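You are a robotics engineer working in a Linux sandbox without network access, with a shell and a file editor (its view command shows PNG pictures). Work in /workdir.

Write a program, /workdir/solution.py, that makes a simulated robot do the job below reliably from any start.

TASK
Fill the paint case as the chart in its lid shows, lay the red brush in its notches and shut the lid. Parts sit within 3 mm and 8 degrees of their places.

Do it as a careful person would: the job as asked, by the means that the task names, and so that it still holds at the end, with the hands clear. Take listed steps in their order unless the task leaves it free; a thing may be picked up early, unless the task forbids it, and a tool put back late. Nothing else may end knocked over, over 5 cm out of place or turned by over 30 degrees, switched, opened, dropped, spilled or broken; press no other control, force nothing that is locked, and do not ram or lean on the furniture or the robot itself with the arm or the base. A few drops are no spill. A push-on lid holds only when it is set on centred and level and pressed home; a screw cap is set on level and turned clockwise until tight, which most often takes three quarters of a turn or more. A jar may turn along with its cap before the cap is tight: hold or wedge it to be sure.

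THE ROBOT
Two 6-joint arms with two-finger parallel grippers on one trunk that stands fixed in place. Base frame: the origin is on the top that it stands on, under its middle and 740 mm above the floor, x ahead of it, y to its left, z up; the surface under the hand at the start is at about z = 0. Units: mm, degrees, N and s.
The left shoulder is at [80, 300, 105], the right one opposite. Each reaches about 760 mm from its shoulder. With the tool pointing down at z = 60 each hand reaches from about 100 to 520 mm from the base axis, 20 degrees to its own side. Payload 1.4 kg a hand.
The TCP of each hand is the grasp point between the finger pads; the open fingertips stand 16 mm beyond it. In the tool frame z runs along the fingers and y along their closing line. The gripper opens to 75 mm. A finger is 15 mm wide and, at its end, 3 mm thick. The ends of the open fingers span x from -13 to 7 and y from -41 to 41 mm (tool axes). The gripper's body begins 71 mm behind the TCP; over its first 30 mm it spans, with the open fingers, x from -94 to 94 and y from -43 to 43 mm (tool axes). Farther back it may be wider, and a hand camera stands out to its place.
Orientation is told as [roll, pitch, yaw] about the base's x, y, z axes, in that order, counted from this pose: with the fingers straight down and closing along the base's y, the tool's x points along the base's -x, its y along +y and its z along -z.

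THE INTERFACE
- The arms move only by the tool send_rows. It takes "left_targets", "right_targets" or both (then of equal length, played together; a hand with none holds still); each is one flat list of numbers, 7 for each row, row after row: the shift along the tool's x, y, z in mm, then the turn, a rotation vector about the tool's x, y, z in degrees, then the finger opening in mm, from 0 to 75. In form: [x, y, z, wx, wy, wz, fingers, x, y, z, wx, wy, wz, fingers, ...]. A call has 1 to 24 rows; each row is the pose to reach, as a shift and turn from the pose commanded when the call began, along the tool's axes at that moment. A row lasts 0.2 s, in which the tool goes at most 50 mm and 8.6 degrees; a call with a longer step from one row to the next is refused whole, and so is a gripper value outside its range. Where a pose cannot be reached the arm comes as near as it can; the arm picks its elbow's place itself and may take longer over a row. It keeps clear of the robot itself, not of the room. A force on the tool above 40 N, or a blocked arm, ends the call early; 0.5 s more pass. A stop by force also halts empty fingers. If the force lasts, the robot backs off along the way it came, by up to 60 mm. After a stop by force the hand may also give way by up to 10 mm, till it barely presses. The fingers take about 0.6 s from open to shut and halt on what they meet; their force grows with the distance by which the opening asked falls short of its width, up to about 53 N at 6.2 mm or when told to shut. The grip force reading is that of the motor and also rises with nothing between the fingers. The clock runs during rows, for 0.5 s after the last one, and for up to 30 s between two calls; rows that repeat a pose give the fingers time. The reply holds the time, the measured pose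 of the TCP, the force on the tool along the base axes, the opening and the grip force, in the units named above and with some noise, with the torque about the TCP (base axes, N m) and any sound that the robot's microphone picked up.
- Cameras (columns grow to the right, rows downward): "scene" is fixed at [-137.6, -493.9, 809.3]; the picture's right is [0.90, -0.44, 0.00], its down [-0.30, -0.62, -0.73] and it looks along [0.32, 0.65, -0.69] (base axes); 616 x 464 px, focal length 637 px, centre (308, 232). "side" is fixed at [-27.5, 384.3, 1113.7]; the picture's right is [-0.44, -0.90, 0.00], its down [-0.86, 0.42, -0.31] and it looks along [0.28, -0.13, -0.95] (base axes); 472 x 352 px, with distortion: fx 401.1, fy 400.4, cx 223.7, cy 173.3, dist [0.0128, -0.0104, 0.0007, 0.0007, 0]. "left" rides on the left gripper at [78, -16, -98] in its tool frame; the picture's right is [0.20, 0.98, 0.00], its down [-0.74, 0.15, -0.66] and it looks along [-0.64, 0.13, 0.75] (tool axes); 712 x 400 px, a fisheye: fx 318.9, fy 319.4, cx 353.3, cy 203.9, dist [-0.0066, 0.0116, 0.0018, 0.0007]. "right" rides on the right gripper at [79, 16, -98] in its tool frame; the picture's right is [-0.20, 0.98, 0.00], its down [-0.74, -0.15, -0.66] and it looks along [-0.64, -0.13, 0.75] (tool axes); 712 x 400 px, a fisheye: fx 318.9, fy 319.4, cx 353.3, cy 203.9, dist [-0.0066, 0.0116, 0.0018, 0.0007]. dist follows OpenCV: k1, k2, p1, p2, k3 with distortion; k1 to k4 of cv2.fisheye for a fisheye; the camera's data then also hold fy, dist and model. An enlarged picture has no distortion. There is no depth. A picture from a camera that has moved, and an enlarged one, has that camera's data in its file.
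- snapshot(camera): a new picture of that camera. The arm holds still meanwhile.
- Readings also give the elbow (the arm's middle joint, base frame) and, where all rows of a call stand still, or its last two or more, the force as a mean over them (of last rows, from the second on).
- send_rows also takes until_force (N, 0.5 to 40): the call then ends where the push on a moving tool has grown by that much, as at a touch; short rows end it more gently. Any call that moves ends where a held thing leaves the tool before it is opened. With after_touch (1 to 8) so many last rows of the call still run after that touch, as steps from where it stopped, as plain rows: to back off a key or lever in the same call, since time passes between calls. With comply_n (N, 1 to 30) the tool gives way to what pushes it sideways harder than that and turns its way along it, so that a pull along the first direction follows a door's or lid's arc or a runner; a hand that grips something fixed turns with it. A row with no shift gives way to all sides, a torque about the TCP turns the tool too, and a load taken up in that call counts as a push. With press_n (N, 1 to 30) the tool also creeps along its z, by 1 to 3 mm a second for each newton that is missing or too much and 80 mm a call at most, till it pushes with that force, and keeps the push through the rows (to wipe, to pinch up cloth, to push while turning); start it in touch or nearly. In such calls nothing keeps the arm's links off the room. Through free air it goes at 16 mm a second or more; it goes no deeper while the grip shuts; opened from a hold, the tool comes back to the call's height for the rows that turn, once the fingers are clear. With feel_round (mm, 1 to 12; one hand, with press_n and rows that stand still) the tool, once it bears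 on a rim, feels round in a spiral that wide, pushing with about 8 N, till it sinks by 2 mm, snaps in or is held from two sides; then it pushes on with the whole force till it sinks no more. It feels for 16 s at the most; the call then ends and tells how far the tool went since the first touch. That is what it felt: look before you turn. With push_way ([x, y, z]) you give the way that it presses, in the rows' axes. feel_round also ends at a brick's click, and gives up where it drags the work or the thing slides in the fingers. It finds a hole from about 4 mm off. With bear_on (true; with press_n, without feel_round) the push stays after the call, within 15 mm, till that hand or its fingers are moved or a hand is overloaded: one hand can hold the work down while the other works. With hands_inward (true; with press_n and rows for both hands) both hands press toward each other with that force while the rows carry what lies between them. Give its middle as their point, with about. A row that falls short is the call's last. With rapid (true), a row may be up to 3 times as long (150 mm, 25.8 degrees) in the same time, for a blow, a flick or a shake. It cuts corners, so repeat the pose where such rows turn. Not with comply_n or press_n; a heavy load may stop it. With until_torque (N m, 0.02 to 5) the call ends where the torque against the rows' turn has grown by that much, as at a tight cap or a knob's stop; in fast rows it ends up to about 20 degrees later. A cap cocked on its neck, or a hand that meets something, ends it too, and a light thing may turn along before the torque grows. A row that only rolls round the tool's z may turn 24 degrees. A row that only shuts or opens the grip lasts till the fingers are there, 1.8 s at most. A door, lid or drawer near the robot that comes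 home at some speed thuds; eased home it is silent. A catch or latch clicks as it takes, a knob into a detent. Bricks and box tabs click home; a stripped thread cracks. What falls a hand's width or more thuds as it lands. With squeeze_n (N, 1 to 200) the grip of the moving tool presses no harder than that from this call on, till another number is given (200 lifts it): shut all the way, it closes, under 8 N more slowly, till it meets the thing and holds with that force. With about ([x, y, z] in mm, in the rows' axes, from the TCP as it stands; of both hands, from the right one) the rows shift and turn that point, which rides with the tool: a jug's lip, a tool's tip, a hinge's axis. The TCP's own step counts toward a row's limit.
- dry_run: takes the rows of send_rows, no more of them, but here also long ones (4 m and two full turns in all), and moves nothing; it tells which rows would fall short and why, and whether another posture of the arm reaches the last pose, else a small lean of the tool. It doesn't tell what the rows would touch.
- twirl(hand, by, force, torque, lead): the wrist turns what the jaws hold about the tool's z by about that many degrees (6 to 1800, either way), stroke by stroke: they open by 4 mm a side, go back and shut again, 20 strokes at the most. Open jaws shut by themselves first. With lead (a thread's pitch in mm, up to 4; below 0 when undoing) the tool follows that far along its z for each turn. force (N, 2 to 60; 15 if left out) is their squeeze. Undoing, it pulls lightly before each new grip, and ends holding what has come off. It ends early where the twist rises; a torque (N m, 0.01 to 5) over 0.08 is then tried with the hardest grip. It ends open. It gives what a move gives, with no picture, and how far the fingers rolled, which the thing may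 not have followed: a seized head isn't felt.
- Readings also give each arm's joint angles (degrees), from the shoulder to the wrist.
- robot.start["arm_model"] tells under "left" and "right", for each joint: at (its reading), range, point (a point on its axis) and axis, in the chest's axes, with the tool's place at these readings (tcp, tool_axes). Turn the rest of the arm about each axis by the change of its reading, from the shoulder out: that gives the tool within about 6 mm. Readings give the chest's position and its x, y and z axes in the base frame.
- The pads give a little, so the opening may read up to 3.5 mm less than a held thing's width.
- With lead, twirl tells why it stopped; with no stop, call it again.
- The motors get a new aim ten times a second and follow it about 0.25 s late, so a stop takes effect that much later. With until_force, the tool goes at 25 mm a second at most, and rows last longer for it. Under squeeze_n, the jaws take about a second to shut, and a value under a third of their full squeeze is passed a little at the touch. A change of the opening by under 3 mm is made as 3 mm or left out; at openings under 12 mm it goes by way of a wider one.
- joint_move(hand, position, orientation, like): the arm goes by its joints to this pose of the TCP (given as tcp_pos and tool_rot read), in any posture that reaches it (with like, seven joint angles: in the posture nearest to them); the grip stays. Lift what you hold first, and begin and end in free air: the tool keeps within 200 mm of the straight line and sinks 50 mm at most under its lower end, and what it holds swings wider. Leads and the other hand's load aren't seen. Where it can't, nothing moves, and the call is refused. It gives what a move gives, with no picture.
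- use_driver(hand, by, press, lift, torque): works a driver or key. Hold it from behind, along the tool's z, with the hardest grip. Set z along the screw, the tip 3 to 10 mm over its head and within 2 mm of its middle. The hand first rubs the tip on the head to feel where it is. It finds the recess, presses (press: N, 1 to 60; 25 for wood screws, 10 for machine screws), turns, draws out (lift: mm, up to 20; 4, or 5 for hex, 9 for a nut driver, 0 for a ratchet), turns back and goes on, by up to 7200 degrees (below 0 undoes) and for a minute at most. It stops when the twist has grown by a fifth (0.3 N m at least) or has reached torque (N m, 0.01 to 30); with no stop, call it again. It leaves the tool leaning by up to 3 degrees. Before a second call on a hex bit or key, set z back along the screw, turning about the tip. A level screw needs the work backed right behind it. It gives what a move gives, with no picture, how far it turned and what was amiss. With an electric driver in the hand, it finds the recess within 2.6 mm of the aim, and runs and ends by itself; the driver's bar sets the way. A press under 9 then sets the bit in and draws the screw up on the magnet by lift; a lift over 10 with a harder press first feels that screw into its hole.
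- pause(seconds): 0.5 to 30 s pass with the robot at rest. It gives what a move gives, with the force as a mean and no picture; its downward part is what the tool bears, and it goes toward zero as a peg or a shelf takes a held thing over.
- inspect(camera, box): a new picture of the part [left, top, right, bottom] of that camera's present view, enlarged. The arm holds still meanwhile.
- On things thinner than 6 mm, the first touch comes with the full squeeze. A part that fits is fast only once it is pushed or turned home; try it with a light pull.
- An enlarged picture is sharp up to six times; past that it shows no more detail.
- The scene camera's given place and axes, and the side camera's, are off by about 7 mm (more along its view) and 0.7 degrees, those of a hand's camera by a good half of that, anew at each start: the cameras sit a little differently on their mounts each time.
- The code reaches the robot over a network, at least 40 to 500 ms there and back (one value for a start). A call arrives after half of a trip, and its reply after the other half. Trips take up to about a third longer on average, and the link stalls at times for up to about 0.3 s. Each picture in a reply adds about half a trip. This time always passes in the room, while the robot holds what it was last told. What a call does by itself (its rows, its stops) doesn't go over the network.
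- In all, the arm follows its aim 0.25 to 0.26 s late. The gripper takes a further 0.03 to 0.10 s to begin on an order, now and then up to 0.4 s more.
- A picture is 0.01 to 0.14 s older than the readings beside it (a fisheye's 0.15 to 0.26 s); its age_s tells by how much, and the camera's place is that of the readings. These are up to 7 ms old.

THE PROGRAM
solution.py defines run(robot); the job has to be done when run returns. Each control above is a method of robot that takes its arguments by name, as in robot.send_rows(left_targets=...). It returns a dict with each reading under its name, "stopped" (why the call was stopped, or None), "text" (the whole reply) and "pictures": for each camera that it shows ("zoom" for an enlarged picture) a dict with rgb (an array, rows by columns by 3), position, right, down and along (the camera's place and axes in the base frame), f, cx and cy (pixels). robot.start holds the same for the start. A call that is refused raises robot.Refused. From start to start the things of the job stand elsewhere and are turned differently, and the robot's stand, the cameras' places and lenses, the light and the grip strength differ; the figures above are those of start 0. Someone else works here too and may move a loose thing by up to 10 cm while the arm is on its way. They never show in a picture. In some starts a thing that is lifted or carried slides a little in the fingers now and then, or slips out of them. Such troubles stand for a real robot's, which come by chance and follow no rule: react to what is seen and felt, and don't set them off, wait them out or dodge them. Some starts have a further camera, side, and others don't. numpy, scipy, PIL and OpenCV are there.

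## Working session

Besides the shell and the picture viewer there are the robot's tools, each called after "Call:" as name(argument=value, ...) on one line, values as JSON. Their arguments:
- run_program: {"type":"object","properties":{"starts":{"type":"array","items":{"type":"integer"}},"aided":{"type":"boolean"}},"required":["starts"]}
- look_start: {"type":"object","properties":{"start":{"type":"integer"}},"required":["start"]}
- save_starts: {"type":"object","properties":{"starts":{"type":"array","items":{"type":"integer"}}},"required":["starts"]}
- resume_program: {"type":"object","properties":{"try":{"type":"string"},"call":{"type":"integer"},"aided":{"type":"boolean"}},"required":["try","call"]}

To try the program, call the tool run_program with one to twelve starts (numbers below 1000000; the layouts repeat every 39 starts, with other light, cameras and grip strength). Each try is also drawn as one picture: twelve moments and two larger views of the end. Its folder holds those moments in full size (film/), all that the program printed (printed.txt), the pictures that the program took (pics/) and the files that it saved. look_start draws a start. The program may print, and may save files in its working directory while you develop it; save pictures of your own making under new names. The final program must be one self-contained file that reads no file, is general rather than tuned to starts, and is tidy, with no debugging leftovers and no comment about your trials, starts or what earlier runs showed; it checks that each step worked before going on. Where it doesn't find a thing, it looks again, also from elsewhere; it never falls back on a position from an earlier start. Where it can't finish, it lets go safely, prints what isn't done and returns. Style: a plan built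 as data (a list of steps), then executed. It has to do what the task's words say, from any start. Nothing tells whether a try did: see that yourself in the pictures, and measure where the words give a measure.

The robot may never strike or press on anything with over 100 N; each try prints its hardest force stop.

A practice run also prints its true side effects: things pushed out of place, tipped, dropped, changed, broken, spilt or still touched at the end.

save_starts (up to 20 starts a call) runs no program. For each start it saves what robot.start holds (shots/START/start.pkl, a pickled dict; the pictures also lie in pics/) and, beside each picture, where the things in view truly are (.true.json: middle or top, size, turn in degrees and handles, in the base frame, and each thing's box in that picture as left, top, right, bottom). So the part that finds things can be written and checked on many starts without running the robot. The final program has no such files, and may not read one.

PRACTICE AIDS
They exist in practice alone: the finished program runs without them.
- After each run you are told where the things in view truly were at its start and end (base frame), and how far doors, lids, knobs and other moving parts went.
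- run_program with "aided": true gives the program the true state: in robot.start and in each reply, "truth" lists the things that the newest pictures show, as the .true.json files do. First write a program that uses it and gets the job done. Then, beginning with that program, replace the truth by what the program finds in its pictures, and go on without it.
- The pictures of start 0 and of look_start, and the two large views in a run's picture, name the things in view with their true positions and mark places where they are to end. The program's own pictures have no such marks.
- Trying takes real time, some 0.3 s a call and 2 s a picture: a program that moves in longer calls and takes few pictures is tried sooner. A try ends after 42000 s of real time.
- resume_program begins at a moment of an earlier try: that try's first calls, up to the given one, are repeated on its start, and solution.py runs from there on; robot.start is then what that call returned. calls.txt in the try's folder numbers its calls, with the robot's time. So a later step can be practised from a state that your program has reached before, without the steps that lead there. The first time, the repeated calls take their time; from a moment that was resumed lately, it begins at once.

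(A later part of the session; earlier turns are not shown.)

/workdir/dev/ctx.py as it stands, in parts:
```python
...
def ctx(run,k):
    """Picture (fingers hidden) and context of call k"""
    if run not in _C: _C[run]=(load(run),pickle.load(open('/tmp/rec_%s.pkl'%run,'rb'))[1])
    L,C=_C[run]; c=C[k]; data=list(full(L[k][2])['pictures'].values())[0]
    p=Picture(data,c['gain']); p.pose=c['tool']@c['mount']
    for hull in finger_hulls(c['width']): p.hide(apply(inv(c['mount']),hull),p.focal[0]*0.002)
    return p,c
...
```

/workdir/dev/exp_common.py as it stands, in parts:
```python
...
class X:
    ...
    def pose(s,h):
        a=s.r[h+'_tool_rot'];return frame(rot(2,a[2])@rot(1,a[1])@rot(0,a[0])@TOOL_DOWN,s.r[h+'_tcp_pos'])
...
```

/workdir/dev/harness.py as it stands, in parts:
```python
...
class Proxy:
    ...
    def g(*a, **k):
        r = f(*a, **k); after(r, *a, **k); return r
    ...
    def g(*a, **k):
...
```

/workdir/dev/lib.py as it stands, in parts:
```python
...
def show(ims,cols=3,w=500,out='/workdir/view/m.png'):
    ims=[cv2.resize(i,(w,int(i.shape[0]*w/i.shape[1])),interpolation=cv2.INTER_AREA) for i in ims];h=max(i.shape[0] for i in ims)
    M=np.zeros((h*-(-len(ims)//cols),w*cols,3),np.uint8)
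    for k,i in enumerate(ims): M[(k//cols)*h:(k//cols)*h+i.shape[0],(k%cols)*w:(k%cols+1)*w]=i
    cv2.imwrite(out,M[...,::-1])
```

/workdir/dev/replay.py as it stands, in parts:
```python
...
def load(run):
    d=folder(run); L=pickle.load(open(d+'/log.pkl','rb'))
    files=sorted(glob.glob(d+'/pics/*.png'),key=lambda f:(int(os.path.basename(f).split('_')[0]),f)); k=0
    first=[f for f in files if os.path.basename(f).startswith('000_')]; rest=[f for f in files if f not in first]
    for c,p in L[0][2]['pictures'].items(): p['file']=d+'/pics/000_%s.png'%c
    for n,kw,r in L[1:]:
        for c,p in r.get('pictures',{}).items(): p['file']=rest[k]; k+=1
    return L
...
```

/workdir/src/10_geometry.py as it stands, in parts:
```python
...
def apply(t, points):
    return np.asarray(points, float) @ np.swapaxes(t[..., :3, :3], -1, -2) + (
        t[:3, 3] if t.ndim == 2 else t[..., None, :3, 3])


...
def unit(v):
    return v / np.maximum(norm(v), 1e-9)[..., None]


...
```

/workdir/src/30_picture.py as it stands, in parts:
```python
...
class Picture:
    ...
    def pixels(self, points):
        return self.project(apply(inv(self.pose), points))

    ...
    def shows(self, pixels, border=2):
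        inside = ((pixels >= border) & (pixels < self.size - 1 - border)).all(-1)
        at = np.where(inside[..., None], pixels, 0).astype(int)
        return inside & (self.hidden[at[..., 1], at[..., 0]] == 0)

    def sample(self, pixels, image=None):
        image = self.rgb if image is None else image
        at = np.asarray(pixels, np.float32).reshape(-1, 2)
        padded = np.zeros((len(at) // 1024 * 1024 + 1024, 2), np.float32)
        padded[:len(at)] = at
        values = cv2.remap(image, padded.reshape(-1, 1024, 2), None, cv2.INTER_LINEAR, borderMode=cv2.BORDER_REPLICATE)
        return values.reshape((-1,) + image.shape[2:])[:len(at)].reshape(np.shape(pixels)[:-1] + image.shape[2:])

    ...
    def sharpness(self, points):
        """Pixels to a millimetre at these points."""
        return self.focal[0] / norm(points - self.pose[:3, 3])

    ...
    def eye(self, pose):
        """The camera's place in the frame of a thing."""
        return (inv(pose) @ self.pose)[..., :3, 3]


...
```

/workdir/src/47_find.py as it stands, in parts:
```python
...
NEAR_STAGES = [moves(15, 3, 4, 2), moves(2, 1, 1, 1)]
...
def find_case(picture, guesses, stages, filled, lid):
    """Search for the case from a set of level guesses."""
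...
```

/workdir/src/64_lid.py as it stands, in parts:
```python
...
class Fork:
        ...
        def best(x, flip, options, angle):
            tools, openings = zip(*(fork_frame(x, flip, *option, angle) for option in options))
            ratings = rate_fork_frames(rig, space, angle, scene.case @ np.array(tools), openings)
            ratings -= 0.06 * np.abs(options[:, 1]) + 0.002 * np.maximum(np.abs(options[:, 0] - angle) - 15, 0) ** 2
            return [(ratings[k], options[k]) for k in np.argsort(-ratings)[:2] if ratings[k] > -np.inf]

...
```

```bash
cd /workdir; cat dev/harness.py dev/replay.py dev/rec.py dev/ctx.py dev/lib.py dev/ed.py dev/oracle.py dev/t_all.py dev/t8.py dev/build.sh dev/pm.py
```

```text
# ---- development harness (not part of the solution) ----
import pickle, time, traceback, sys
np.set_printoptions(precision=1, suppress=True, linewidth=200)
class Proxy:
    def __init__(s, robot):
        s._r = robot; s.Refused = robot.Refused; s.log = []; s.npic = 0; s.t0 = time.time(); s.clock = 0; s.inside = 0
        s.start = robot.start; s._note('start', {}, robot.start)
    def _note(s, name, kw, r):
        s.log.append((name, kw, {k: ({c: {a: b for a, b in p.items() if a != 'rgb'} for c, p in v.items()} if k == 'pictures' else v) for k, v in r.items() if k != 'text' or r.get('stopped')}))
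        s.npic += bool(r.get('pictures')); s.clock = r.get('clock', s.clock)
        if r.get('truth') and r.get('pictures'): s.now = r['truth']
        if r.get('stopped'): dbg('STOP', name, r['stopped'][:200])
        for l in r.get('text', '').split('\n'):
            if 'sound' in l or 'heard' in l: dbg('SOUND', l[:150])
    def __getattr__(s, name):
        def call(**kw):
            t = time.time(); r = getattr(s._r, name)(**kw); s.inside += time.time() - t; s._note(name, kw, r); return r
        return call
PX = None; DBG = []; DEPTH = [0]
def dbg(*a):
    DBG.append('[%d p%d t%d] ' % ((len(PX.log) - 1, PX.npic - 1, PX.clock) if PX else (0, 0, 0)) + ' ' * DEPTH[0] + ' '.join(str(x) for x in a))
    if globals().get('LIVE'): print(DBG[-1])
def wrapm(cls, name, after):
    f = getattr(cls, name) if not isinstance(cls, dict) else cls[name]
    def g(*a, **k):
        r = f(*a, **k); after(r, *a, **k); return r
    if isinstance(cls, dict): cls[name] = g
    else: setattr(cls, name, g)
def short(x):
    if isinstance(x, np.ndarray) and x.shape == (4, 4): return '(%.0f %.0f %.0f y%.0f t%.0f)' % (*x[:3, 3], yaw_of(x), min(tilt_of(x), 180 - tilt_of(x)))
    if isinstance(x, Arm): return x.side
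    if isinstance(x, (Pan, Brush)): return x.NAME + short(x.pose)
    if isinstance(x, Move): return 'Move(%.1f %s w%.0f %s ->%s)' % (x.rating, x.arm.side, x.grip.width, short(x.grip.tool), short(x.goal))
    if isinstance(x, Fork): return 'Fork(%s)' % ' '.join(short(v) for v in vars(x).values())
    if isinstance(x, Step): return x.name
    if isinstance(x, (int, str, bool)) or x is None: return str(x)
    if isinstance(x, float): return '%.1f' % x
    if isinstance(x, (list, tuple)): return '[%s%s]' % (' '.join(short(v) for v in x[:2]), ' +%d' % (len(x) - 2) if len(x) > 2 else '')
    return ''
def trace(cls, name):
    if name not in (cls if isinstance(cls, dict) else vars(cls)): return
    f = getattr(cls, name) if not isinstance(cls, dict) else cls[name]
    def g(*a, **k):
        dbg(name, *filter(None, [short(v) for v in (*a, *k.values())])); DEPTH[0] += 1; t = time.process_time(); n = len(DBG)
        try:
            r = f(*a, **k)
            note = ('= ' + short(r) if r is not None else '') + (' (%.0fs cpu)' % (time.process_time() - t) if time.process_time() - t > 3 and len(DBG) == n else '')
            if len(DBG) == n: DBG[-1] += ' ' + note
            elif r is not None and short(r): dbg(note)
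            return r
        except Exception as e:
            if not getattr(e, 'told', 0): dbg('!!', type(e).__name__, e); e.told = 1
            raise
        finally: DEPTH[0] -= 1
    if isinstance(cls, dict): cls[name] = g
    else: setattr(cls, name, g)
def terr(pose, name):
    T = [t for t in getattr(PX, 'now', []) if t['name'] == name]
    if pose is None or not T: return None
    t = min(T, key=lambda t: norm(pose[:2, 3] - t['centre'][:2]))
    return int(norm(pose[:2, 3] - t['centre'][:2])), int(round(wrap(yaw_of(pose) - t['yaw'], 180 if name == 'paint pan' else 360)))
def _took(r, sc, picture, arm=None):
    dbg('pic', arm.side if arm else 'fixed', 'case', None if r is None else ('%.2f' % r.share, terr(r.pose, 'paint case')), 'pans', len(sc.pans), 'as', len(sc.assignment()), 'chart', sum(map(bool, sc.swatches)), 'brush', terr(sc.brush.pose, 'watercolour brush') if sc.brush is not None else '-', arm.offsets if arm else '')
wrapm(Scene, 'take_in', _took)
for _n in ('attempt pick set_down put_aside seat_pan confirm_seat lay_in_notches way_by_table clear_behind_lid best_hold look_round ease_lid_down take_lid turn_lid leave_lid_open steady let_go ' + globals().get('MORE', '')).split(): trace(globals(), _n)
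for _n in 'view look_again scan_fixed travel'.split(): trace(Rig, _n)
wrapm(Rig, '__init__', lambda r, rig, robot: globals().__setitem__('RIG', rig))
_run = run
def run(robot):
    global PX
    PX = Proxy(robot)
    try: _run(PX)
    except Exception: traceback.print_exc(file=sys.stdout); dbg(traceback.format_exc())
    finally:
        print('calls', len(PX.log), 'pics', PX.npic, 'clock', PX.clock, 'real %.0f' % (time.time() - PX.t0), 'robot %.0f' % PX.inside)
        if not globals().get('LIVE'):
            pickle.dump(PX.log, open('log.pkl', 'wb')); open('dbg.txt', 'w').write('\n'.join(DBG) + '\n')
"""replay(run, upto) -> namespace with RIG after replaying logged replies; own=True uses the run's own solution.py"""
import sys,glob,pickle,os,time,cv2,numpy as np
class End(BaseException): pass
def folder(run):
    r,_,s=str(run).partition("_"); return sorted(glob.glob("/workdir/runs/%03d_%s"%(int(r),"start"+s if s else "*")))[0]
def load(run):
    d=folder(run); L=pickle.load(open(d+'/log.pkl','rb'))
    files=sorted(glob.glob(d+'/pics/*.png'),key=lambda f:(int(os.path.basename(f).split('_')[0]),f)); k=0
    first=[f for f in files if os.path.basename(f).startswith('000_')]; rest=[f for f in files if f not in first]
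    for c,p in L[0][2]['pictures'].items(): p['file']=d+'/pics/000_%s.png'%c
    for n,kw,r in L[1:]:
        for c,p in r.get('pictures',{}).items(): p['file']=rest[k]; k+=1
    return L
def full(r):
    r=dict(r); r['pictures']={c:dict(p,rgb=cv2.imread(p['file'])[...,::-1].copy()) for c,p in r.get('pictures',{}).items()}; r.setdefault('text',''); return r
class Replay:
    class Refused(Exception): pass
    def __init__(s,run,upto=10**9): s.L=load(run); s.k=0; s.upto=upto; s.start=full(s.L[0][2])
    def __getattr__(s,name):
        def call(**kw):
            s.k+=1
            if s.k>s.upto or s.k>=len(s.L): raise End()
            if s.L[s.k][0]!=name: print('DIVERGED at',s.k,name,s.L[s.k][0]); raise End()
            return full(s.L[s.k][2])
        return call
def space(own=None,live=False):
    G={'__name__':'sol'}
    if own: exec(compile(open(folder(own)+'/solution.py').read(),'sol','exec'),G)
    else:
        for f in sorted(glob.glob('/workdir/src/*.py'))+['/workdir/dev/harness.py']: exec(compile(open(f).read(),f,'exec'),G)
    G['LIVE']=live
    return G
def replay(run,upto=10**9,own=False,live=False,G=None):
    G=G or space(run if own else None,live); G['PX']=G['Proxy'](Replay(run,upto))
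    try: G['_run'](G['PX'])
    except End: pass
    return G
"""rec.py RUN: replay own solution; record learn_level observations and the close pictures' contexts -> /tmp/rec_RUN.pkl"""
import sys; sys.path.insert(0,'/workdir/dev')
from replay import *
run=sys.argv[1]; G=space(run); OBS=[]; CTX={}
A=G['Arm']; ll=A.learn_level
def learn(arm,picture,fit,*a,**k):
    OBS.append(dict(k=G['PX']._r.k,side=arm.side,read=arm.read.copy(),in_tool=G['inv'](arm.tool)@fit.pose,cov=fit.covariance,share=fit.share,found=fit.found,caller=sys._getframe(1).f_code.co_name,load=arm.load is not None,offsets=arm.offsets.copy(),mount=arm.mount,truth=getattr(G['PX'],'now',None)))
    return ll(arm,picture,fit,*a,**k)
A.learn_level=learn
ad=A.adopt
def adopt(arm,data):
    p=ad(arm,data); R=G.get('RIG')
    if R is not None:
        sc=R.scene
        CTX[G['PX']._r.k]=dict(side=arm.side,tool=arm.tool,mount=arm.mount,width=arm.width,gain=p.gain,held=None if arm.load is None else arm.load.held.copy(),case=sc.case,filled=list(sc.filled),lid=sc.lid,brush=sc.brush and sc.brush.pose,pans=[q.pose for q in sc.pans])
    return p
A.adopt=adopt
replay(run,G=G); pickle.dump((OBS,CTX),open('/tmp/rec_%s.pkl'%run,'wb'))
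from lib import *
from replay import load, full
_C={}
def ctx(run,k):
    """Picture (fingers hidden) and context of call k"""
    if run not in _C: _C[run]=(load(run),pickle.load(open('/tmp/rec_%s.pkl'%run,'rb'))[1])
    L,C=_C[run]; c=C[k]; data=list(full(L[k][2])['pictures'].values())[0]
    p=Picture(data,c['gain']); p.pose=c['tool']@c['mount']
    for hull in finger_hulls(c['width']): p.hide(apply(inv(c['mount']),hull),p.focal[0]*0.002)
    return p,c
def crop(p,P,half=90,scale=4,pts=(),stretch=True):
    u=p.pixels(np.array([P]))[0].astype(int); x0,y0=np.clip(u-half,0,p.size-2*half)
    im=p.rgb[y0:y0+2*half,x0:x0+2*half]
    if stretch: im=255*np.clip(im/np.percentile(im,97),0,1)**.8
    im=cv2.resize(np.clip(im,0,255).astype(np.uint8),None,fx=scale,fy=scale,interpolation=cv2.INTER_CUBIC)
    for Q,c in pts:
        for v in p.pixels(Q):
            if (abs(v)<5000).all(): cv2.circle(im,tuple(np.round(((v-(x0,y0)+.5)*scale-.5)*16).astype(int).tolist()),20,c,-1,cv2.LINE_AA,4)
    return im
import sys,glob,pickle,time,json,os
sys.path.insert(0,'/workdir/dev')
dbg=lambda *a:None
for f in sorted(glob.glob('/workdir/src/*.py')): exec(compile(open(f).read(),f,'exec'))
np.set_printoptions(precision=2,suppress=True,linewidth=190)
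def rpose(r,h):
    a=r[h+'_tool_rot'];return frame(rot(2,a[2])@rot(1,a[1])@rot(0,a[0])@TOOL_DOWN,r[h+'_tcp_pos'])
def loadlog(run): return pickle.load(open(glob.glob(f'/workdir/runs/{run}*')[0]+'/log.pkl','rb'))
def hide_hand0(p,T,w,grow=20):
    C=inv(p.pose)@T
    for s in(1,-1):
        for a,b in zip(FINGER,FINGER[1:]):
            pts=np.array([(x,s*(w/2+y),z) for z,f,bk,t in(a,b) for x in(f,bk) for y in(0,t)]);p.hide(apply(C,pts),grow)
    p.hide(apply(C,grid((-96,15),(-60,60),(-55,-75))),grow)
def draw(p,pts=(),scale=1):
    im=np.clip(p.rgb,0,255).astype(np.uint8).copy();im[p.hidden>0]=(im[p.hidden>0]*.6+(0,0,60)).astype(np.uint8)
    if scale!=1: im=cv2.resize(im,None,fx=scale,fy=scale,interpolation=cv2.INTER_CUBIC)
    for P,c in pts:
        for u in p.pixels(P):
            if (abs(u)<5000).all(): cv2.circle(im,tuple(np.round(((u+.5)*scale-.5)*16).astype(int).tolist()),20,c,-1,cv2.LINE_AA,4)
    return im
def show(ims,cols=3,w=500,out='/workdir/view/m.png'):
    ims=[cv2.resize(i,(w,int(i.shape[0]*w/i.shape[1])),interpolation=cv2.INTER_AREA) for i in ims];h=max(i.shape[0] for i in ims)
    M=np.zeros((h*-(-len(ims)//cols),w*cols,3),np.uint8)
    for k,i in enumerate(ims): M[(k//cols)*h:(k//cols)*h+i.shape[0],(k%cols)*w:(k%cols+1)*w]=i
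    cv2.imwrite(out,M[...,::-1])
"""from ed import sub; sub(old, new): replaces in whichever src file (or the given path) holds old"""
import glob
def sub(*a,count=1):
    old,new=a[-2:]
    files=[a[0]] if len(a)==3 and a[0].startswith('/') else sorted(glob.glob('/workdir/src/*.py'))
    n=sum(open(p).read().count(old) for p in files)
    assert n==count,(n,old[:80])
    for p in files:
        s=open(p).read()
        if old in s: open(p,'w').write(s.replace(old,new))
"""A Rig set up from the truth of a saved start, for planner tests."""
from lib import *
from summ import truth
def world(n):
    T=truth(n);c=[t for t in T if t['name']=='paint case'][0]
    case=flat(*c['centre'][:2],c['yaw'])@shift(0,2)
    pans=[flat(*t['centre'][:2],t['yaw']) for t in T if t['name']=='paint pan']
    lf=[t for t in T if t['name']=='leaflet']
    b=[t for t in T if t['name']=='watercolour brush'][0]
    return case,pans,flat(*lf[0]['centre'][:2],lf[0]['yaw']) if lf else None,flat(*b['centre'][:2],b['yaw'],18)
def oracle(n):
    s=pickle.load(open(f'/workdir/shots/{n}/start.pkl','rb'))
    class R: start=s
    rig=Rig(R); sc=rig.scene; case,pans,lf,brush=world(n)
    sc.case,sc.case_doubt=case,3; sc.pans=[Pan(p,3,[(1,np.ones(3))]) for p in pans]; sc.brush=Brush(brush,3); sc.rest=level(brush)
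    C=Table.CELLS; T=flat(320,{17:-26,22:-26,9:-128}.get(n,case[1,3]),0)
    if n in(2,33,35): T=flat(*{2:(283,88),33:(335,140),35:(320,110)}[n],-45)
    if n in(11,19,18,37): T=shift(-35)@T
    if lf is None: lf=T@flat(285,370,-90)
    L=apply(inv(lf),C.reshape(-1,3)).reshape(C.shape); U=apply(inv(T),C.reshape(-1,3)).reshape(C.shape)
    bare=(abs(U[...,0])<395)&(abs(U[...,1])<595)&~((abs(L[...,0])<215)&(L[...,1]>-101))
    sc.table.bare=bare; sc.table.unseen=0.3*~bare; sc.update_table()
    for a in rig.arms.values():
        a.read=a.sent=rig.berth(a); a.offsets*=0
    return rig
from oracle import *
for n in map(int,sys.argv[1:]):
    rig=oracle(n); sc=rig.scene; t=time.time(); out=[]
    for k,p in enumerate(sc.pans+[sc.brush]):
        if len(sc.pans)<12: goals=sc.case@(well_goals(k) if k<11 else BRUSH_GOALS)
        else: goals=sc.case@(well_goals(k) if k<12 else BRUSH_GOALS)
        d=ways_to_move(rig,p,goals)
        if d and d[0].rating>0: continue
        r=max([rated[0][0] for _,_,rated in ways_to_pick(rig,p) if rated],default=-99)
        if r>0: m=way_by_table(rig,p,goals); out.append('%d:%s'%(k,'via' if m else 'NOWAY'))
        else: out.append('%d:%s%s%.0f'%(k,'lid' if under_lid(sc.case,p.pose) else 'STUCK',np.round(p.pose[:2,3]).astype(int).tolist(),r))
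    print(n,*out,'%.0fs'%(time.time()-t),flush=True)
from ctx import *
# brush seen with the case in view (562) : rectify on the plane through its axis
def rect(p,B,sc=9):
    eye=p.eye(B); toward=unit(eye*(0,1,1)); across=np.cross((1,0,0),toward)
    xs=np.arange(-88,88,1/sc); ys=np.arange(-11,11,1/sc)
    P=xs[None,:,None]*np.array([1.,0,0])+ys[:,None,None]*across
    im=p.sample(p.pixels(apply(B,P.reshape(-1,3))).reshape(len(ys),len(xs),2))
    im=np.clip(im*1.5,0,255).astype(np.uint8).copy()
    for x in range(-80,81,10):
        u=int((x+88)*sc); cv2.line(im,(u,0),(u,12),(255,255,0),1); cv2.putText(im,str(x),(u+2,24),0,.45,(255,255,0),1)
    for y in(-4.5,0,4.5): 
        v=int((y+11)*sc); im[v,::6]=(0,255,255)
    return im
ims=[]
p,c=ctx('20_6',546); f=Brush(c['brush'],3).locate(p); print(to_vector(f.pose),f.share); ims.append(rect(p,f.pose))
for k in (562,):
    p,c=ctx('20_6',k); g=find_case(p,c['case'][None],NEAR_STAGES,c['filled'],112); print(g.share)
    T=flat(340,14,-93)@shift(0,2); B=g.pose@inv(T)@flat(281,11,-94,15); ims.append(rect(p,B)); print(to_vector(inv(g.pose)@B))
    ims.append(rect(p,g.pose@shift(6,-58,15)))
    ims.append(rect(p,g.pose@shift(6,-60,15)))
cv2.imwrite('/workdir/view/m.png',np.vstack(ims)[...,::-1])
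#!/bin/bash
# build.sh            -> final solution (lines ending in #D are dropped) ; build.sh dev [extra files] -> with harness
cd /workdir
if [ "$1" = dev ]; then shift; cat src/*.py "$@" dev/harness.py > solution.py; else cat src/*.py | grep -v '#D$' > solution.py; fi
python -c "import ast;ast.parse(open('/workdir/solution.py').read())"
"""pm.py RUN cols width call... : montage of the pictures of these log calls"""
import sys; sys.path.insert(0,'/workdir/dev')
from replay import *
L=load(sys.argv[1]); cols,w=int(sys.argv[2]),int(sys.argv[3]); ims=[]
for a in sys.argv[4:]:
    ks=range(int(a.split('-')[0]),int(a.split('-')[1])+1) if '-' in a else [int(a)]
    for k in ks:
        for c,p in L[k][2].get('pictures',{}).items():
            i=cv2.imread(p['file']); i=cv2.resize(i,(w,int(i.shape[0]*w/i.shape[1])),interpolation=cv2.INTER_AREA); cv2.putText(i,str(k),(4,18),0,.6,(0,0,255),2); ims.append(i)
h=max(i.shape[0] for i in ims); M=np.zeros((h*-(-len(ims)//cols),w*cols,3),np.uint8)
for k,i in enumerate(ims): M[(k//cols)*h:(k//cols)*h+i.shape[0],(k%cols)*w:(k%cols+1)*w]=i
cv2.imwrite('/workdir/view/m.png',M)
```

View /workdir/view/m.png

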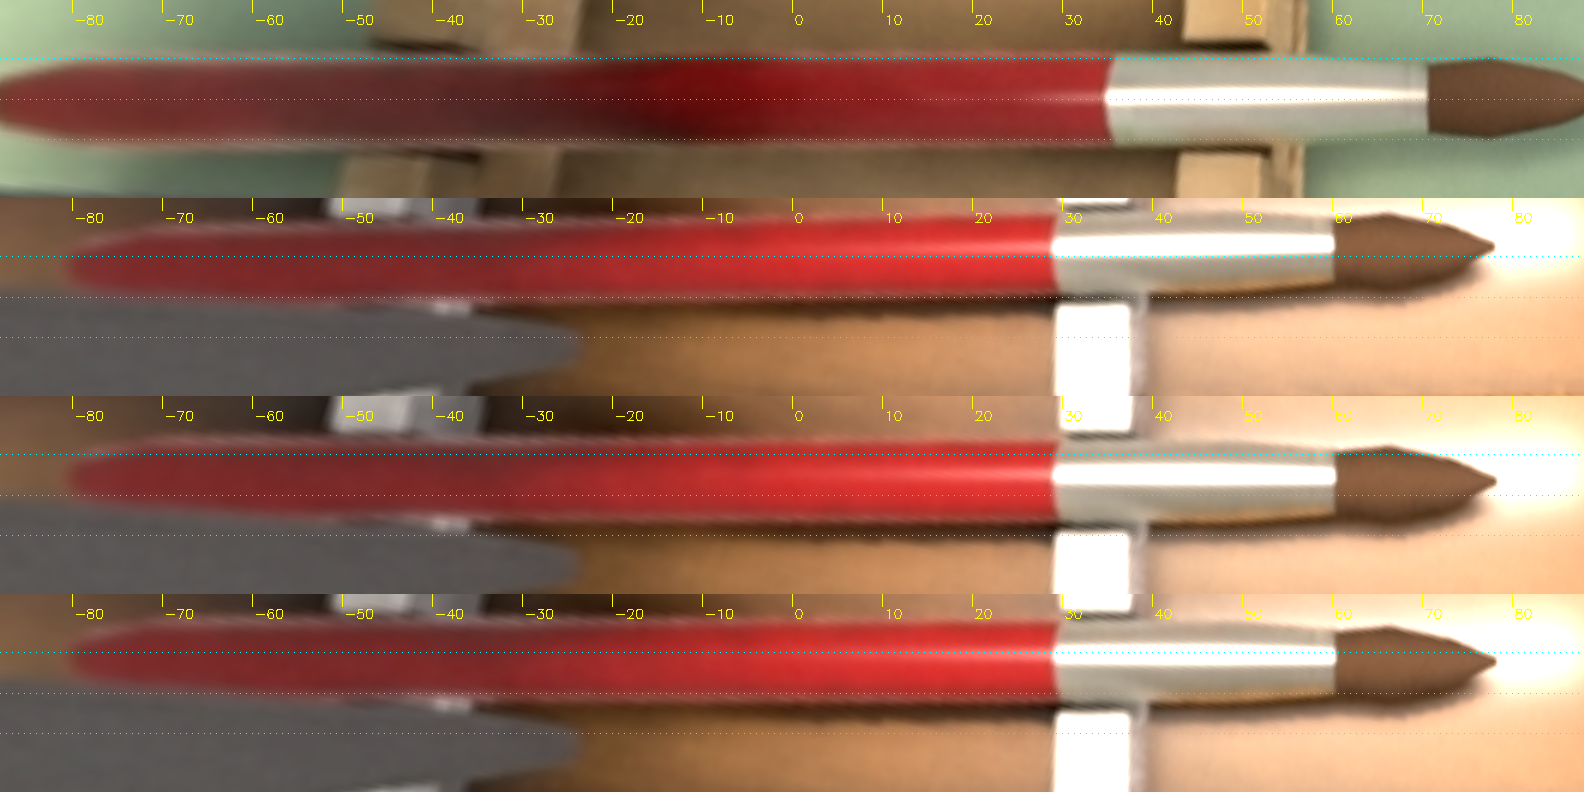

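```bash
cd /workdir; tail -n 3 runs/020_start*/printed.txt; ls runs/020_start6; grep -n "attempt" runs/020_start6/dbg.txt | head -50
```

```text
==> runs/020_start6/printed.txt <==
lay the brush in its notches: it is not found, or no hand can take it
Not done: lay the brush in its notches; shut the lid
calls 601 pics 250 clock 1047.3 real 1661 robot 1329

==> runs/020_start9/printed.txt <==
fill well 6 of the front row: the pan did not go into its well
Not done: fill well 6 of the front row; lay the brush in its notches; shut the lid
calls 801 pics 330 clock 1281.0 real 2209 robot 1804
calls.txt
dbg.txt
film
film.png
log.pkl
pics
printed.txt
solution.py
1:[0 p0 t0] attempt raise the hands
18:[12 p10 t9] attempt find the case = True
19:[12 p10 t9] attempt read the chart = True
20:[12 p10 t9] attempt find the pans and the brush = True
21:[12 p10 t9] attempt see how much room there is
37:[20 p14 t32] attempt fetch out pans from behind the lid = True
38:[20 p14 t32] attempt fill well 1 of the back row
60:[49 p26 t82] attempt fill well 2 of the back row
90:[92 p41 t160] attempt fill well 3 of the back row
118:[124 p54 t214] attempt fill well 4 of the back row
147:[152 p65 t264] attempt fill well 5 of the back row
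179:[183 p77 t320] attempt fill well 6 of the back row
204:[209 p87 t367] attempt fill well 1 of the front row
230:[237 p98 t412] attempt fill well 2 of the front row
255:[263 p108 t460] attempt fill well 3 of the front row
274:[287 p118 t505] attempt fill well 4 of the front row
296:[312 p128 t548] attempt fill well 5 of the front row
331:[349 p143 t614] attempt fill well 6 of the front row
475:[538 p221 t909] attempt lay the brush in its notches
582:[599 p249 t1042] attempt draw the hands back
```

```bash
cd /workdir; awk -F'[][ ]' '{k=$2+0} (k>=150&&k<=260)' runs/020_start6/dbg.txt | cut -c1-170
```

```text
[151 p64 t264]   confirm_seat right pan(384 -9 6 y-93 t1) 3
[152 p65 t264]    lodged [ 0.2  0.4  0.  -0.1  0.8  0.1]
[152 p65 t264]  = True
[152 p65 t264] attempt fill well 5 of the back row
[152 p65 t264]  pick pan(244 279 0 y34 t0) Move(23.1 left w36 (-5 -0 24 y180 t20) ->(381 -42 6 y-93 t0))
[152 p65 t264]   travel right (225 -395 130 y150 t10) 
[153 p65 t270]   travel left (240 276 84 y-146 t20) 52.0 
[155 p66 t272]   pic left case ('0.85', (10, 0)) pans 8 as 8 chart 12 brush (5, 1) [ 0.   1.  -0.   2.8 -2.1 -2. ]
[155 p66 t272]   !! Moved the pan was not where it had been
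[155 p66 t272]  steady left 
[155 p66 t272]  steady right 
[155 p66 t272]  pick pan(235 265 0 y34 t0) Move(23.2 left w36 (-5 -0 24 y180 t20) ->(381 -42 6 y-93 t0))
[155 p66 t272]   travel left (231 263 84 y-146 t20) 52.0 
[157 p67 t274]   pic left case ('0.78', (11, 0)) pans 8 as 8 chart 12 brush (5, 1) [ 0.   1.  -0.   2.7 -2.1 -2.3]
[159 p68 t278]   colour [0.28 0.14 0.44] [0.29 0.16 0.41] 3.937253024682737
[159 p68 t278]   close [-2.1 -0.7  0.8  0.1  0.6  0.8] [ 0.   0.6  0.6  2.3 -2.  -3.1]
[162 p68 t284]  seat_pan left 4
[162 p68 t284]   travel left (381 -38 61 y88 t20) True
[165 p69 t290]    pic left case ('0.81', (20, 1)) pans 8 as 8 chart 12 brush (5, 1) [ 0.   0.5  0.6  2.3 -1.9 -2.8]
[165 p69 t290]    !! Moved the case was not where it had been
[165 p69 t290]  steady left 
[165 p69 t290]  steady right 
[165 p69 t290]  seat_pan left 4
[165 p69 t290]   travel left (363 -48 61 y88 t20) True 
[167 p70 t293]   pic left case ('0.93', (22, 1)) pans 8 as 8 chart 12 brush (5, 1) [ 0.   0.6  0.6  2.3 -1.8 -2.9]
[168 p71 t293]   gaps [1.  4.3] h 25.9 pan [ 0.2  3.9 26.   0.7  0.5  0.8] held [ 3.6  0.2 24.9] 
[170 p72 t301]   gaps [-1.   2.8] h 2.7 pan [-1.5  2.1  5.   4.  -5.1 -0.4] held [ 4.5  0.  23.7] 
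[172 p73 t304]   gaps [3.2 1.8] h 4.7 pan [ 2.6  1.2  7.3  4.7 -5.5 -0.1] held [ 4.5  0.  23.7] 
[176 p74 t309]   gaps [4.1 2.4] h -1.0 pan [ 3.5  1.8  2.2  5.8 -6.6 -0.1] held [ 4.5  0.  23.7] sunk
[178 p75 t311]   gaps [-0.6  0.2] h -1.8 pan [-1.2 -0.5  1.4  5.9 -6.7 -0.1] held [ 4.5  0.  23.7] sunk
[180 p76 t316]   gaps [-1.2  0. ] h -4.1 pan [-1.8 -0.4 -3.9 -0.1 -1.1  0.2] held [ 4.5  0.  23.7] sunk
[180 p76 t316]   let_go left 48.0 
[182 p76 t320]   confirm_seat left pan(360 -50 7 y-93 t1) 4
[183 p77 t320]    lodged [-0.3 -0.1 -0.4  0.4  1.3  0.9]
[183 p77 t320]  = True
[183 p77 t320] attempt fill well 6 of the back row
[183 p77 t320]  pick pan(170 44 0 y105 t0) Move(23.1 right w36 (-3 -0 24 y180 t10) ->(359 -86 6 y87 t0))
[183 p77 t320]   travel left (225 395 130 y-150 t10) 
[184 p77 t326]   travel right (171 41 84 y-75 t10) 52.0 
[186 p78 t331]   pic right case ('0.85', (3, 0)) pans 7 as 7 chart 12 brush (5, 1) [ 0.   0.1  0.3 -0.6 -1.6  1.2]
[186 p78 t331]   !! Moved the case was not where it had been
[186 p78 t331]  steady left 
[186 p78 t331]  steady right 
[186 p78 t331]  pick pan(167 52 0 y108 t0) Move(22.9 right w36 (-3 -0 24 y180 t10) ->(380 -73 6 y87 t0))
[186 p78 t331]   travel right (168 49 84 y-72 t10) 52.0 
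[188 p79 t333]   pic right case ('0.87', (3, 0)) pans 7 as 7 chart 12 brush (5, 1) [ 0.   0.1  0.3 -0.6 -1.7  1.2]
[190 p80 t337]   colour [0.1  0.21 0.49] [0.15 0.26 0.56] 4.0205594266306965
[190 p80 t337]   close [-4.3 -1.3  1.1  0.2  1.1 -1.1] [ 0.   0.2  0.4 -0.7 -1.7  1.1]
[193 p80 t342]  seat_pan right 5
[193 p80 t342]   travel right (380 -76 61 y-93 t10) True
[195 p81 t345]    pic right case ('0.93', (3, 0)) pans 7 as 7 chart 12 brush (5, 1) [ 0.   0.1  0.4 -0.8 -1.7  1.1]
[197 p82 t349]   pic right case ('0.91', (3, 0)) pans 7 as 7 chart 12 brush (5, 1) [ 0.   0.1  0.3 -0.7 -1.7  1.1]
[198 p83 t349]   gaps [6.5 1.6] h 25.6 pan [-6.   1.1 25.6 -0.2  0.5  0. ] held [ 1.   0.2 24.9] 
[200 p84 t353]   gaps [4.1 1.4] h 6.1 pan [-3.4  0.8  8.7  4.2  5.7 -0.2] held [ 0.9  0.1 25.3] 
[204 p85 t358]   gaps [0.1 0.4] h -2.7 pan [ 0.6 -0.2  0.2  5.   6.4 -0.2] held [ 0.9  0.1 25.3] sunk
[206 p86 t362]   gaps [-0.1  0.7] h -5.1 pan [ 0.6  0.2 -4.9  0.   0.9  0.1] held [ 0.9  0.1 25.3] sunk
[206 p86 t362]   let_go right 48.0 
[208 p86 t367]   confirm_seat right pan(379 -79 6 y-93 t1) 5
[209 p87 t367]    lodged [ 0.6  0.3 -0.6 -0.  -1.9 -0. ]
[209 p87 t367]  = True
[209 p87 t367] attempt fill well 1 of the front row
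[209 p87 t367]  pick pan(373 351 0 y11 t0) Move(23.7 left w36 (-3 -0 24 y180 t10) ->(332 100 6 y-93 t0))
[209 p87 t367]   travel right (225 -395 130 y150 t10) 
[210 p87 t372]   travel left (370 351 84 y-169 t10) 52.0 
[212 p88 t374]   pic left case None pans 6 as 6 chart 12 brush (5, 1) [ 0.   0.7  0.6  2.4 -1.6 -2.3]
[214 p89 t377]   colour [0.07 0.42 0.43] [0.12 0.51 0.52] 3.763893798889939
[214 p89 t377]   close [ 0.5 -2.8 -2.   1.5  1.3 -0.6] [ 0.   0.7  0.3  2.4 -1.7 -2.3]
[217 p89 t382]  seat_pan left 6
[217 p89 t382]   travel left (332 104 60 y87 t10) True
[219 p90 t387]    pic left case ('0.80', (16, 0)) pans 6 as 6 chart 12 brush (5, 1) [ 0.   0.7  0.2  2.4 -2.2 -1.9]
[221 p91 t391]   pic left case ('0.89', (19, -1)) pans 6 as 6 chart 12 brush (5, 1) [ 0.   0.7  0.2  2.5 -2.2 -1.9]
[221 p91 t391]   !! Moved the case was not where it had been
[221 p91 t391]  steady left
[223 p92 t393]   pic left case ('0.90', (18, 0)) pans 6 as 6 chart 12 brush (5, 1) [ 0.   0.7  0.2  2.5 -2.2 -1.9]
[223 p92 t393]  steady right 
[223 p92 t393]  seat_pan left 6
[223 p92 t393]   travel left (316 95 60 y86 t10) True 
[225 p93 t395]   pic left case ('0.87', (18, 0)) pans 6 as 6 chart 12 brush (5, 1) [ 0.   0.7  0.3  2.6 -2.3 -1.9]
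[226 p94 t395]   gaps [ 1.2 -0.5] h 22.4 pan [ 0.7 -1.  22.6 -0.8 -2.1 -0.2] held [ 1.1  0.  25.2] 
[228 p95 t399]   gaps [2.9 2.4] h 5.1 pan [ 2.1  1.9  7.8  5.2 -5.   0.7] held [ 0.9  0.1 25.8] 
[232 p96 t404]   gaps [-0.1  0.3] h -2.0 pan [-0.9 -0.3  1.   5.6 -5.9  0.6] held [ 0.9  0.1 25.8] sunk
[234 p97 t408]   gaps [0.1 0.4] h -4.9 pan [-0.4 -0.1 -4.6  0.1 -1.4  0.2] held [ 0.9  0.1 25.8] sunk
[234 p97 t408]   let_go left 48.0 
[236 p97 t412]   confirm_seat left pan(315 93 6 y-93 t1) 6
[237 p98 t412]    lodged [-0.6  0.1 -0.4  0.3  1.7 -0.2]
[237 p98 t412]  = True
[237 p98 t412] attempt fill well 2 of the front row
[237 p98 t412]  pick pan(255 -441 0 y93 t0) Move(17.8 right w24 (0 3 24 y90 t10) ->(313 57 6 y86 t0))
[237 p98 t412]   travel left (225 395 130 y-150 t10) 
[238 p98 t418]   travel right (252 -441 84 y-177 t10) 40.0 
[240 p99 t420]   pic right case ('0.79', (16, 2)) pans 5 as 5 chart 12 brush (5, 1) [ 0.  -0.   0.3 -0.8 -1.6  1.4]
[242 p100 t423]   colour [0.13 0.39 0.11] [0.19 0.48 0.16] 3.929319600404683
[242 p100 t423]   close [ 1.5  2.2 -0.1  1.4  0.8 -0.2] [ 0.  -0.   0.4 -1.  -1.4  1.4]
[245 p100 t429]  seat_pan right 7
[245 p100 t429]   travel right (309 57 59 y177 t10) True
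[247 p101 t436]    pic right case ('0.86', (2, 0)) pans 5 as 5 chart 12 brush (5, 1) [ 0.  -0.   0.4 -0.8 -1.5  1.1]
[247 p101 t436]    !! Moved the case was not where it had been
[247 p101 t436]  steady left 
[247 p101 t436]  steady right 
[247 p101 t436]  seat_pan right 7
[247 p101 t436]   travel right (327 64 59 y177 t10) True 
[249 p102 t439]   pic right case ('0.83', (3, 0)) pans 5 as 5 chart 12 brush (5, 1) [ 0.   0.   0.4 -0.7 -1.5  1. ]
[250 p103 t439]   gaps [-0.8  0.6] h 24.3 pan [ 1.1 -0.  24.2 -0.3  0.   0.6] held [-0.1  0.3 22.9] 
[252 p104 t444]   gaps [0.5 2.7] h 5.0 pan [ 0.1  2.1  7.3  4.1  5.3 -0. ] held [-0.2  0.2 23. ] 
[254 p105 t447]   gaps [3.1 3.5] h 3.7 pan [-2.3  3.   6.3  4.3  6.1 -0.4] held [-0.2  0.2 23. ] 
[258 p106 t451]   gaps [ 0.6 -0.5] h -1.2 pan [ 0.2 -1.1  1.8  4.9  7.  -0.5] held [-0.2  0.2 23. ] sunk
[260 p107 t456]   gaps [ 0.8 -0.5] h -4.5 pan [-0.2 -1.  -4.   1.3  0.4 -0.3] held [-0.2  0.2 23. ] sunk
[260 p107 t456]   let_go right 31.0 
```

```bash
cd /workdir; cat > dev/t9.py <<'EOF'
from ctx import *
def top(p,B,z,sc=6):
    xs=np.arange(-70,70,1/sc); ys=np.arange(-34,-84,-1/sc)
    P=np.stack(np.meshgrid(xs,ys,[z],indexing='xy'),-1)[:,:,0]
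    im=p.sample(p.pixels(apply(B,P.reshape(-1,3))).reshape(len(ys),len(xs),2))
    im=np.clip(im*1.1,0,255).astype(np.uint8).copy()
    for x in range(-60,61,10):
        u=int((x+70)*sc); im[::4,u]=(255,255,0); cv2.putText(im,str(x),(u+2,12),0,.4,(255,0,0),1)
    for y in range(-80,-34,5):
        v=int((-34-y)*sc); im[v,::4]=(0,255,255); cv2.putText(im,str(y),(2,v),0,.4,(255,0,0),1)
    return im
ims=[]
for run in ('20_6','20_9'):
    L=load(run); C=pickle.load(open('/tmp/rec_%s.pkl'%run,'rb'))[1]; best=[]
    for k,c in C.items():
        if c['case'] is None or L[k][0]!='inspect': continue
        p,c=ctx(run,k); P=apply(c['case'],[(-40,-57,18),(40,-57,18)])
        for i in (0,1):
            if p.shows(p.pixels(P[i:i+1]),40).all(): best.append((unit(p.pose[:3,3]-P[i])[2]*p.sharpness(P[i]),k))
    best.sort(reverse=True); seen=[]
    for s,k in best:
        if all(abs(k-j)>25 for j in seen) and len(seen)<3:
            p,c=ctx(run,k); g=find_case(p,c['case'][None],NEAR_STAGES,c['filled'],112)
            if g is None: continue
            seen.append(k); print(run,k,p.eye(g.pose)); ims.append(top(p,g.pose,18))
show(ims,2,840)
EOF
cd dev; python t9.py
```

```text
20_6 284 [ 84.7  -38.49 109.93]
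20_6 346 [  65.49 -116.21  115.98]
20_6 453 [-18.53 -32.06 121.69]
20_9 356 [ 82.51 -31.67 105.79]
20_9 325 [ -60.24 -118.29  107.72]
20_9 537 [ 47.35  -4.89 155.78]
```

View /workdir/view/m.png

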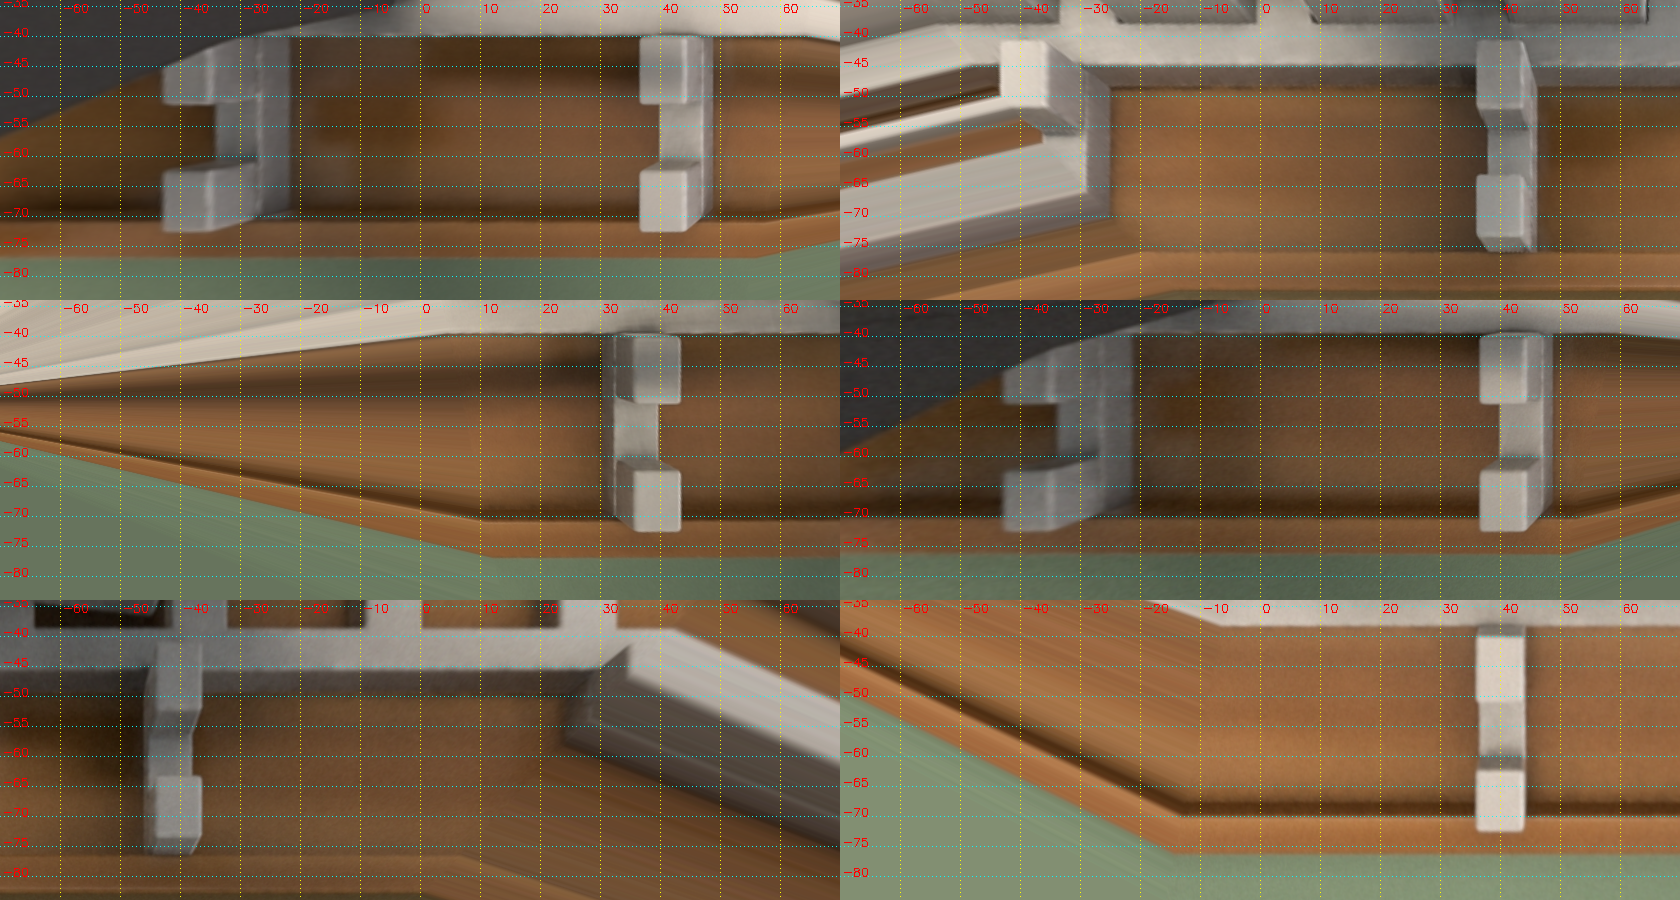

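```bash
cd /workdir; ls -la src dev/t9.py
```

```text
-rw-r--r-- 1 agent agent 1311 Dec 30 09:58 dev/t9.py

src:
total 148
drwxr-xr-x 2 agent agent  4096 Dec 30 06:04 .
drwxr-xr-x 9 agent agent  4096 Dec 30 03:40 ..
-rw-r--r-- 1 agent agent 11980 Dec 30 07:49 10_geometry.py
-rw-r--r-- 1 agent agent  6657 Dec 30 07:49 20_space.py
-rw-r--r-- 1 agent agent 13759 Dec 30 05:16 30_picture.py
-rw-r--r-- 1 agent agent  6617 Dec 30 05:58 40_models.py
-rw-r--r-- 1 agent agent  4300 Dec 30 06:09 45_table.py
-rw-r--r-- 1 agent agent  8500 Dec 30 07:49 47_find.py
-rw-r--r-- 1 agent agent  9348 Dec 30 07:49 50_arm.py
-rw-r--r-- 1 agent agent  3848 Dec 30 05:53 52_parts.py
-rw-r--r-- 1 agent agent  9309 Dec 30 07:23 55_scene.py
-rw-r--r-- 1 agent agent  7480 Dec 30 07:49 60_job.py
-rw-r--r-- 1 agent agent 17133 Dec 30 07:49 62_carry.py
-rw-r--r-- 1 agent agent  7765 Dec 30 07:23 64_lid.py
-rw-r--r-- 1 agent agent 10628 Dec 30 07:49 70_survey.py
```

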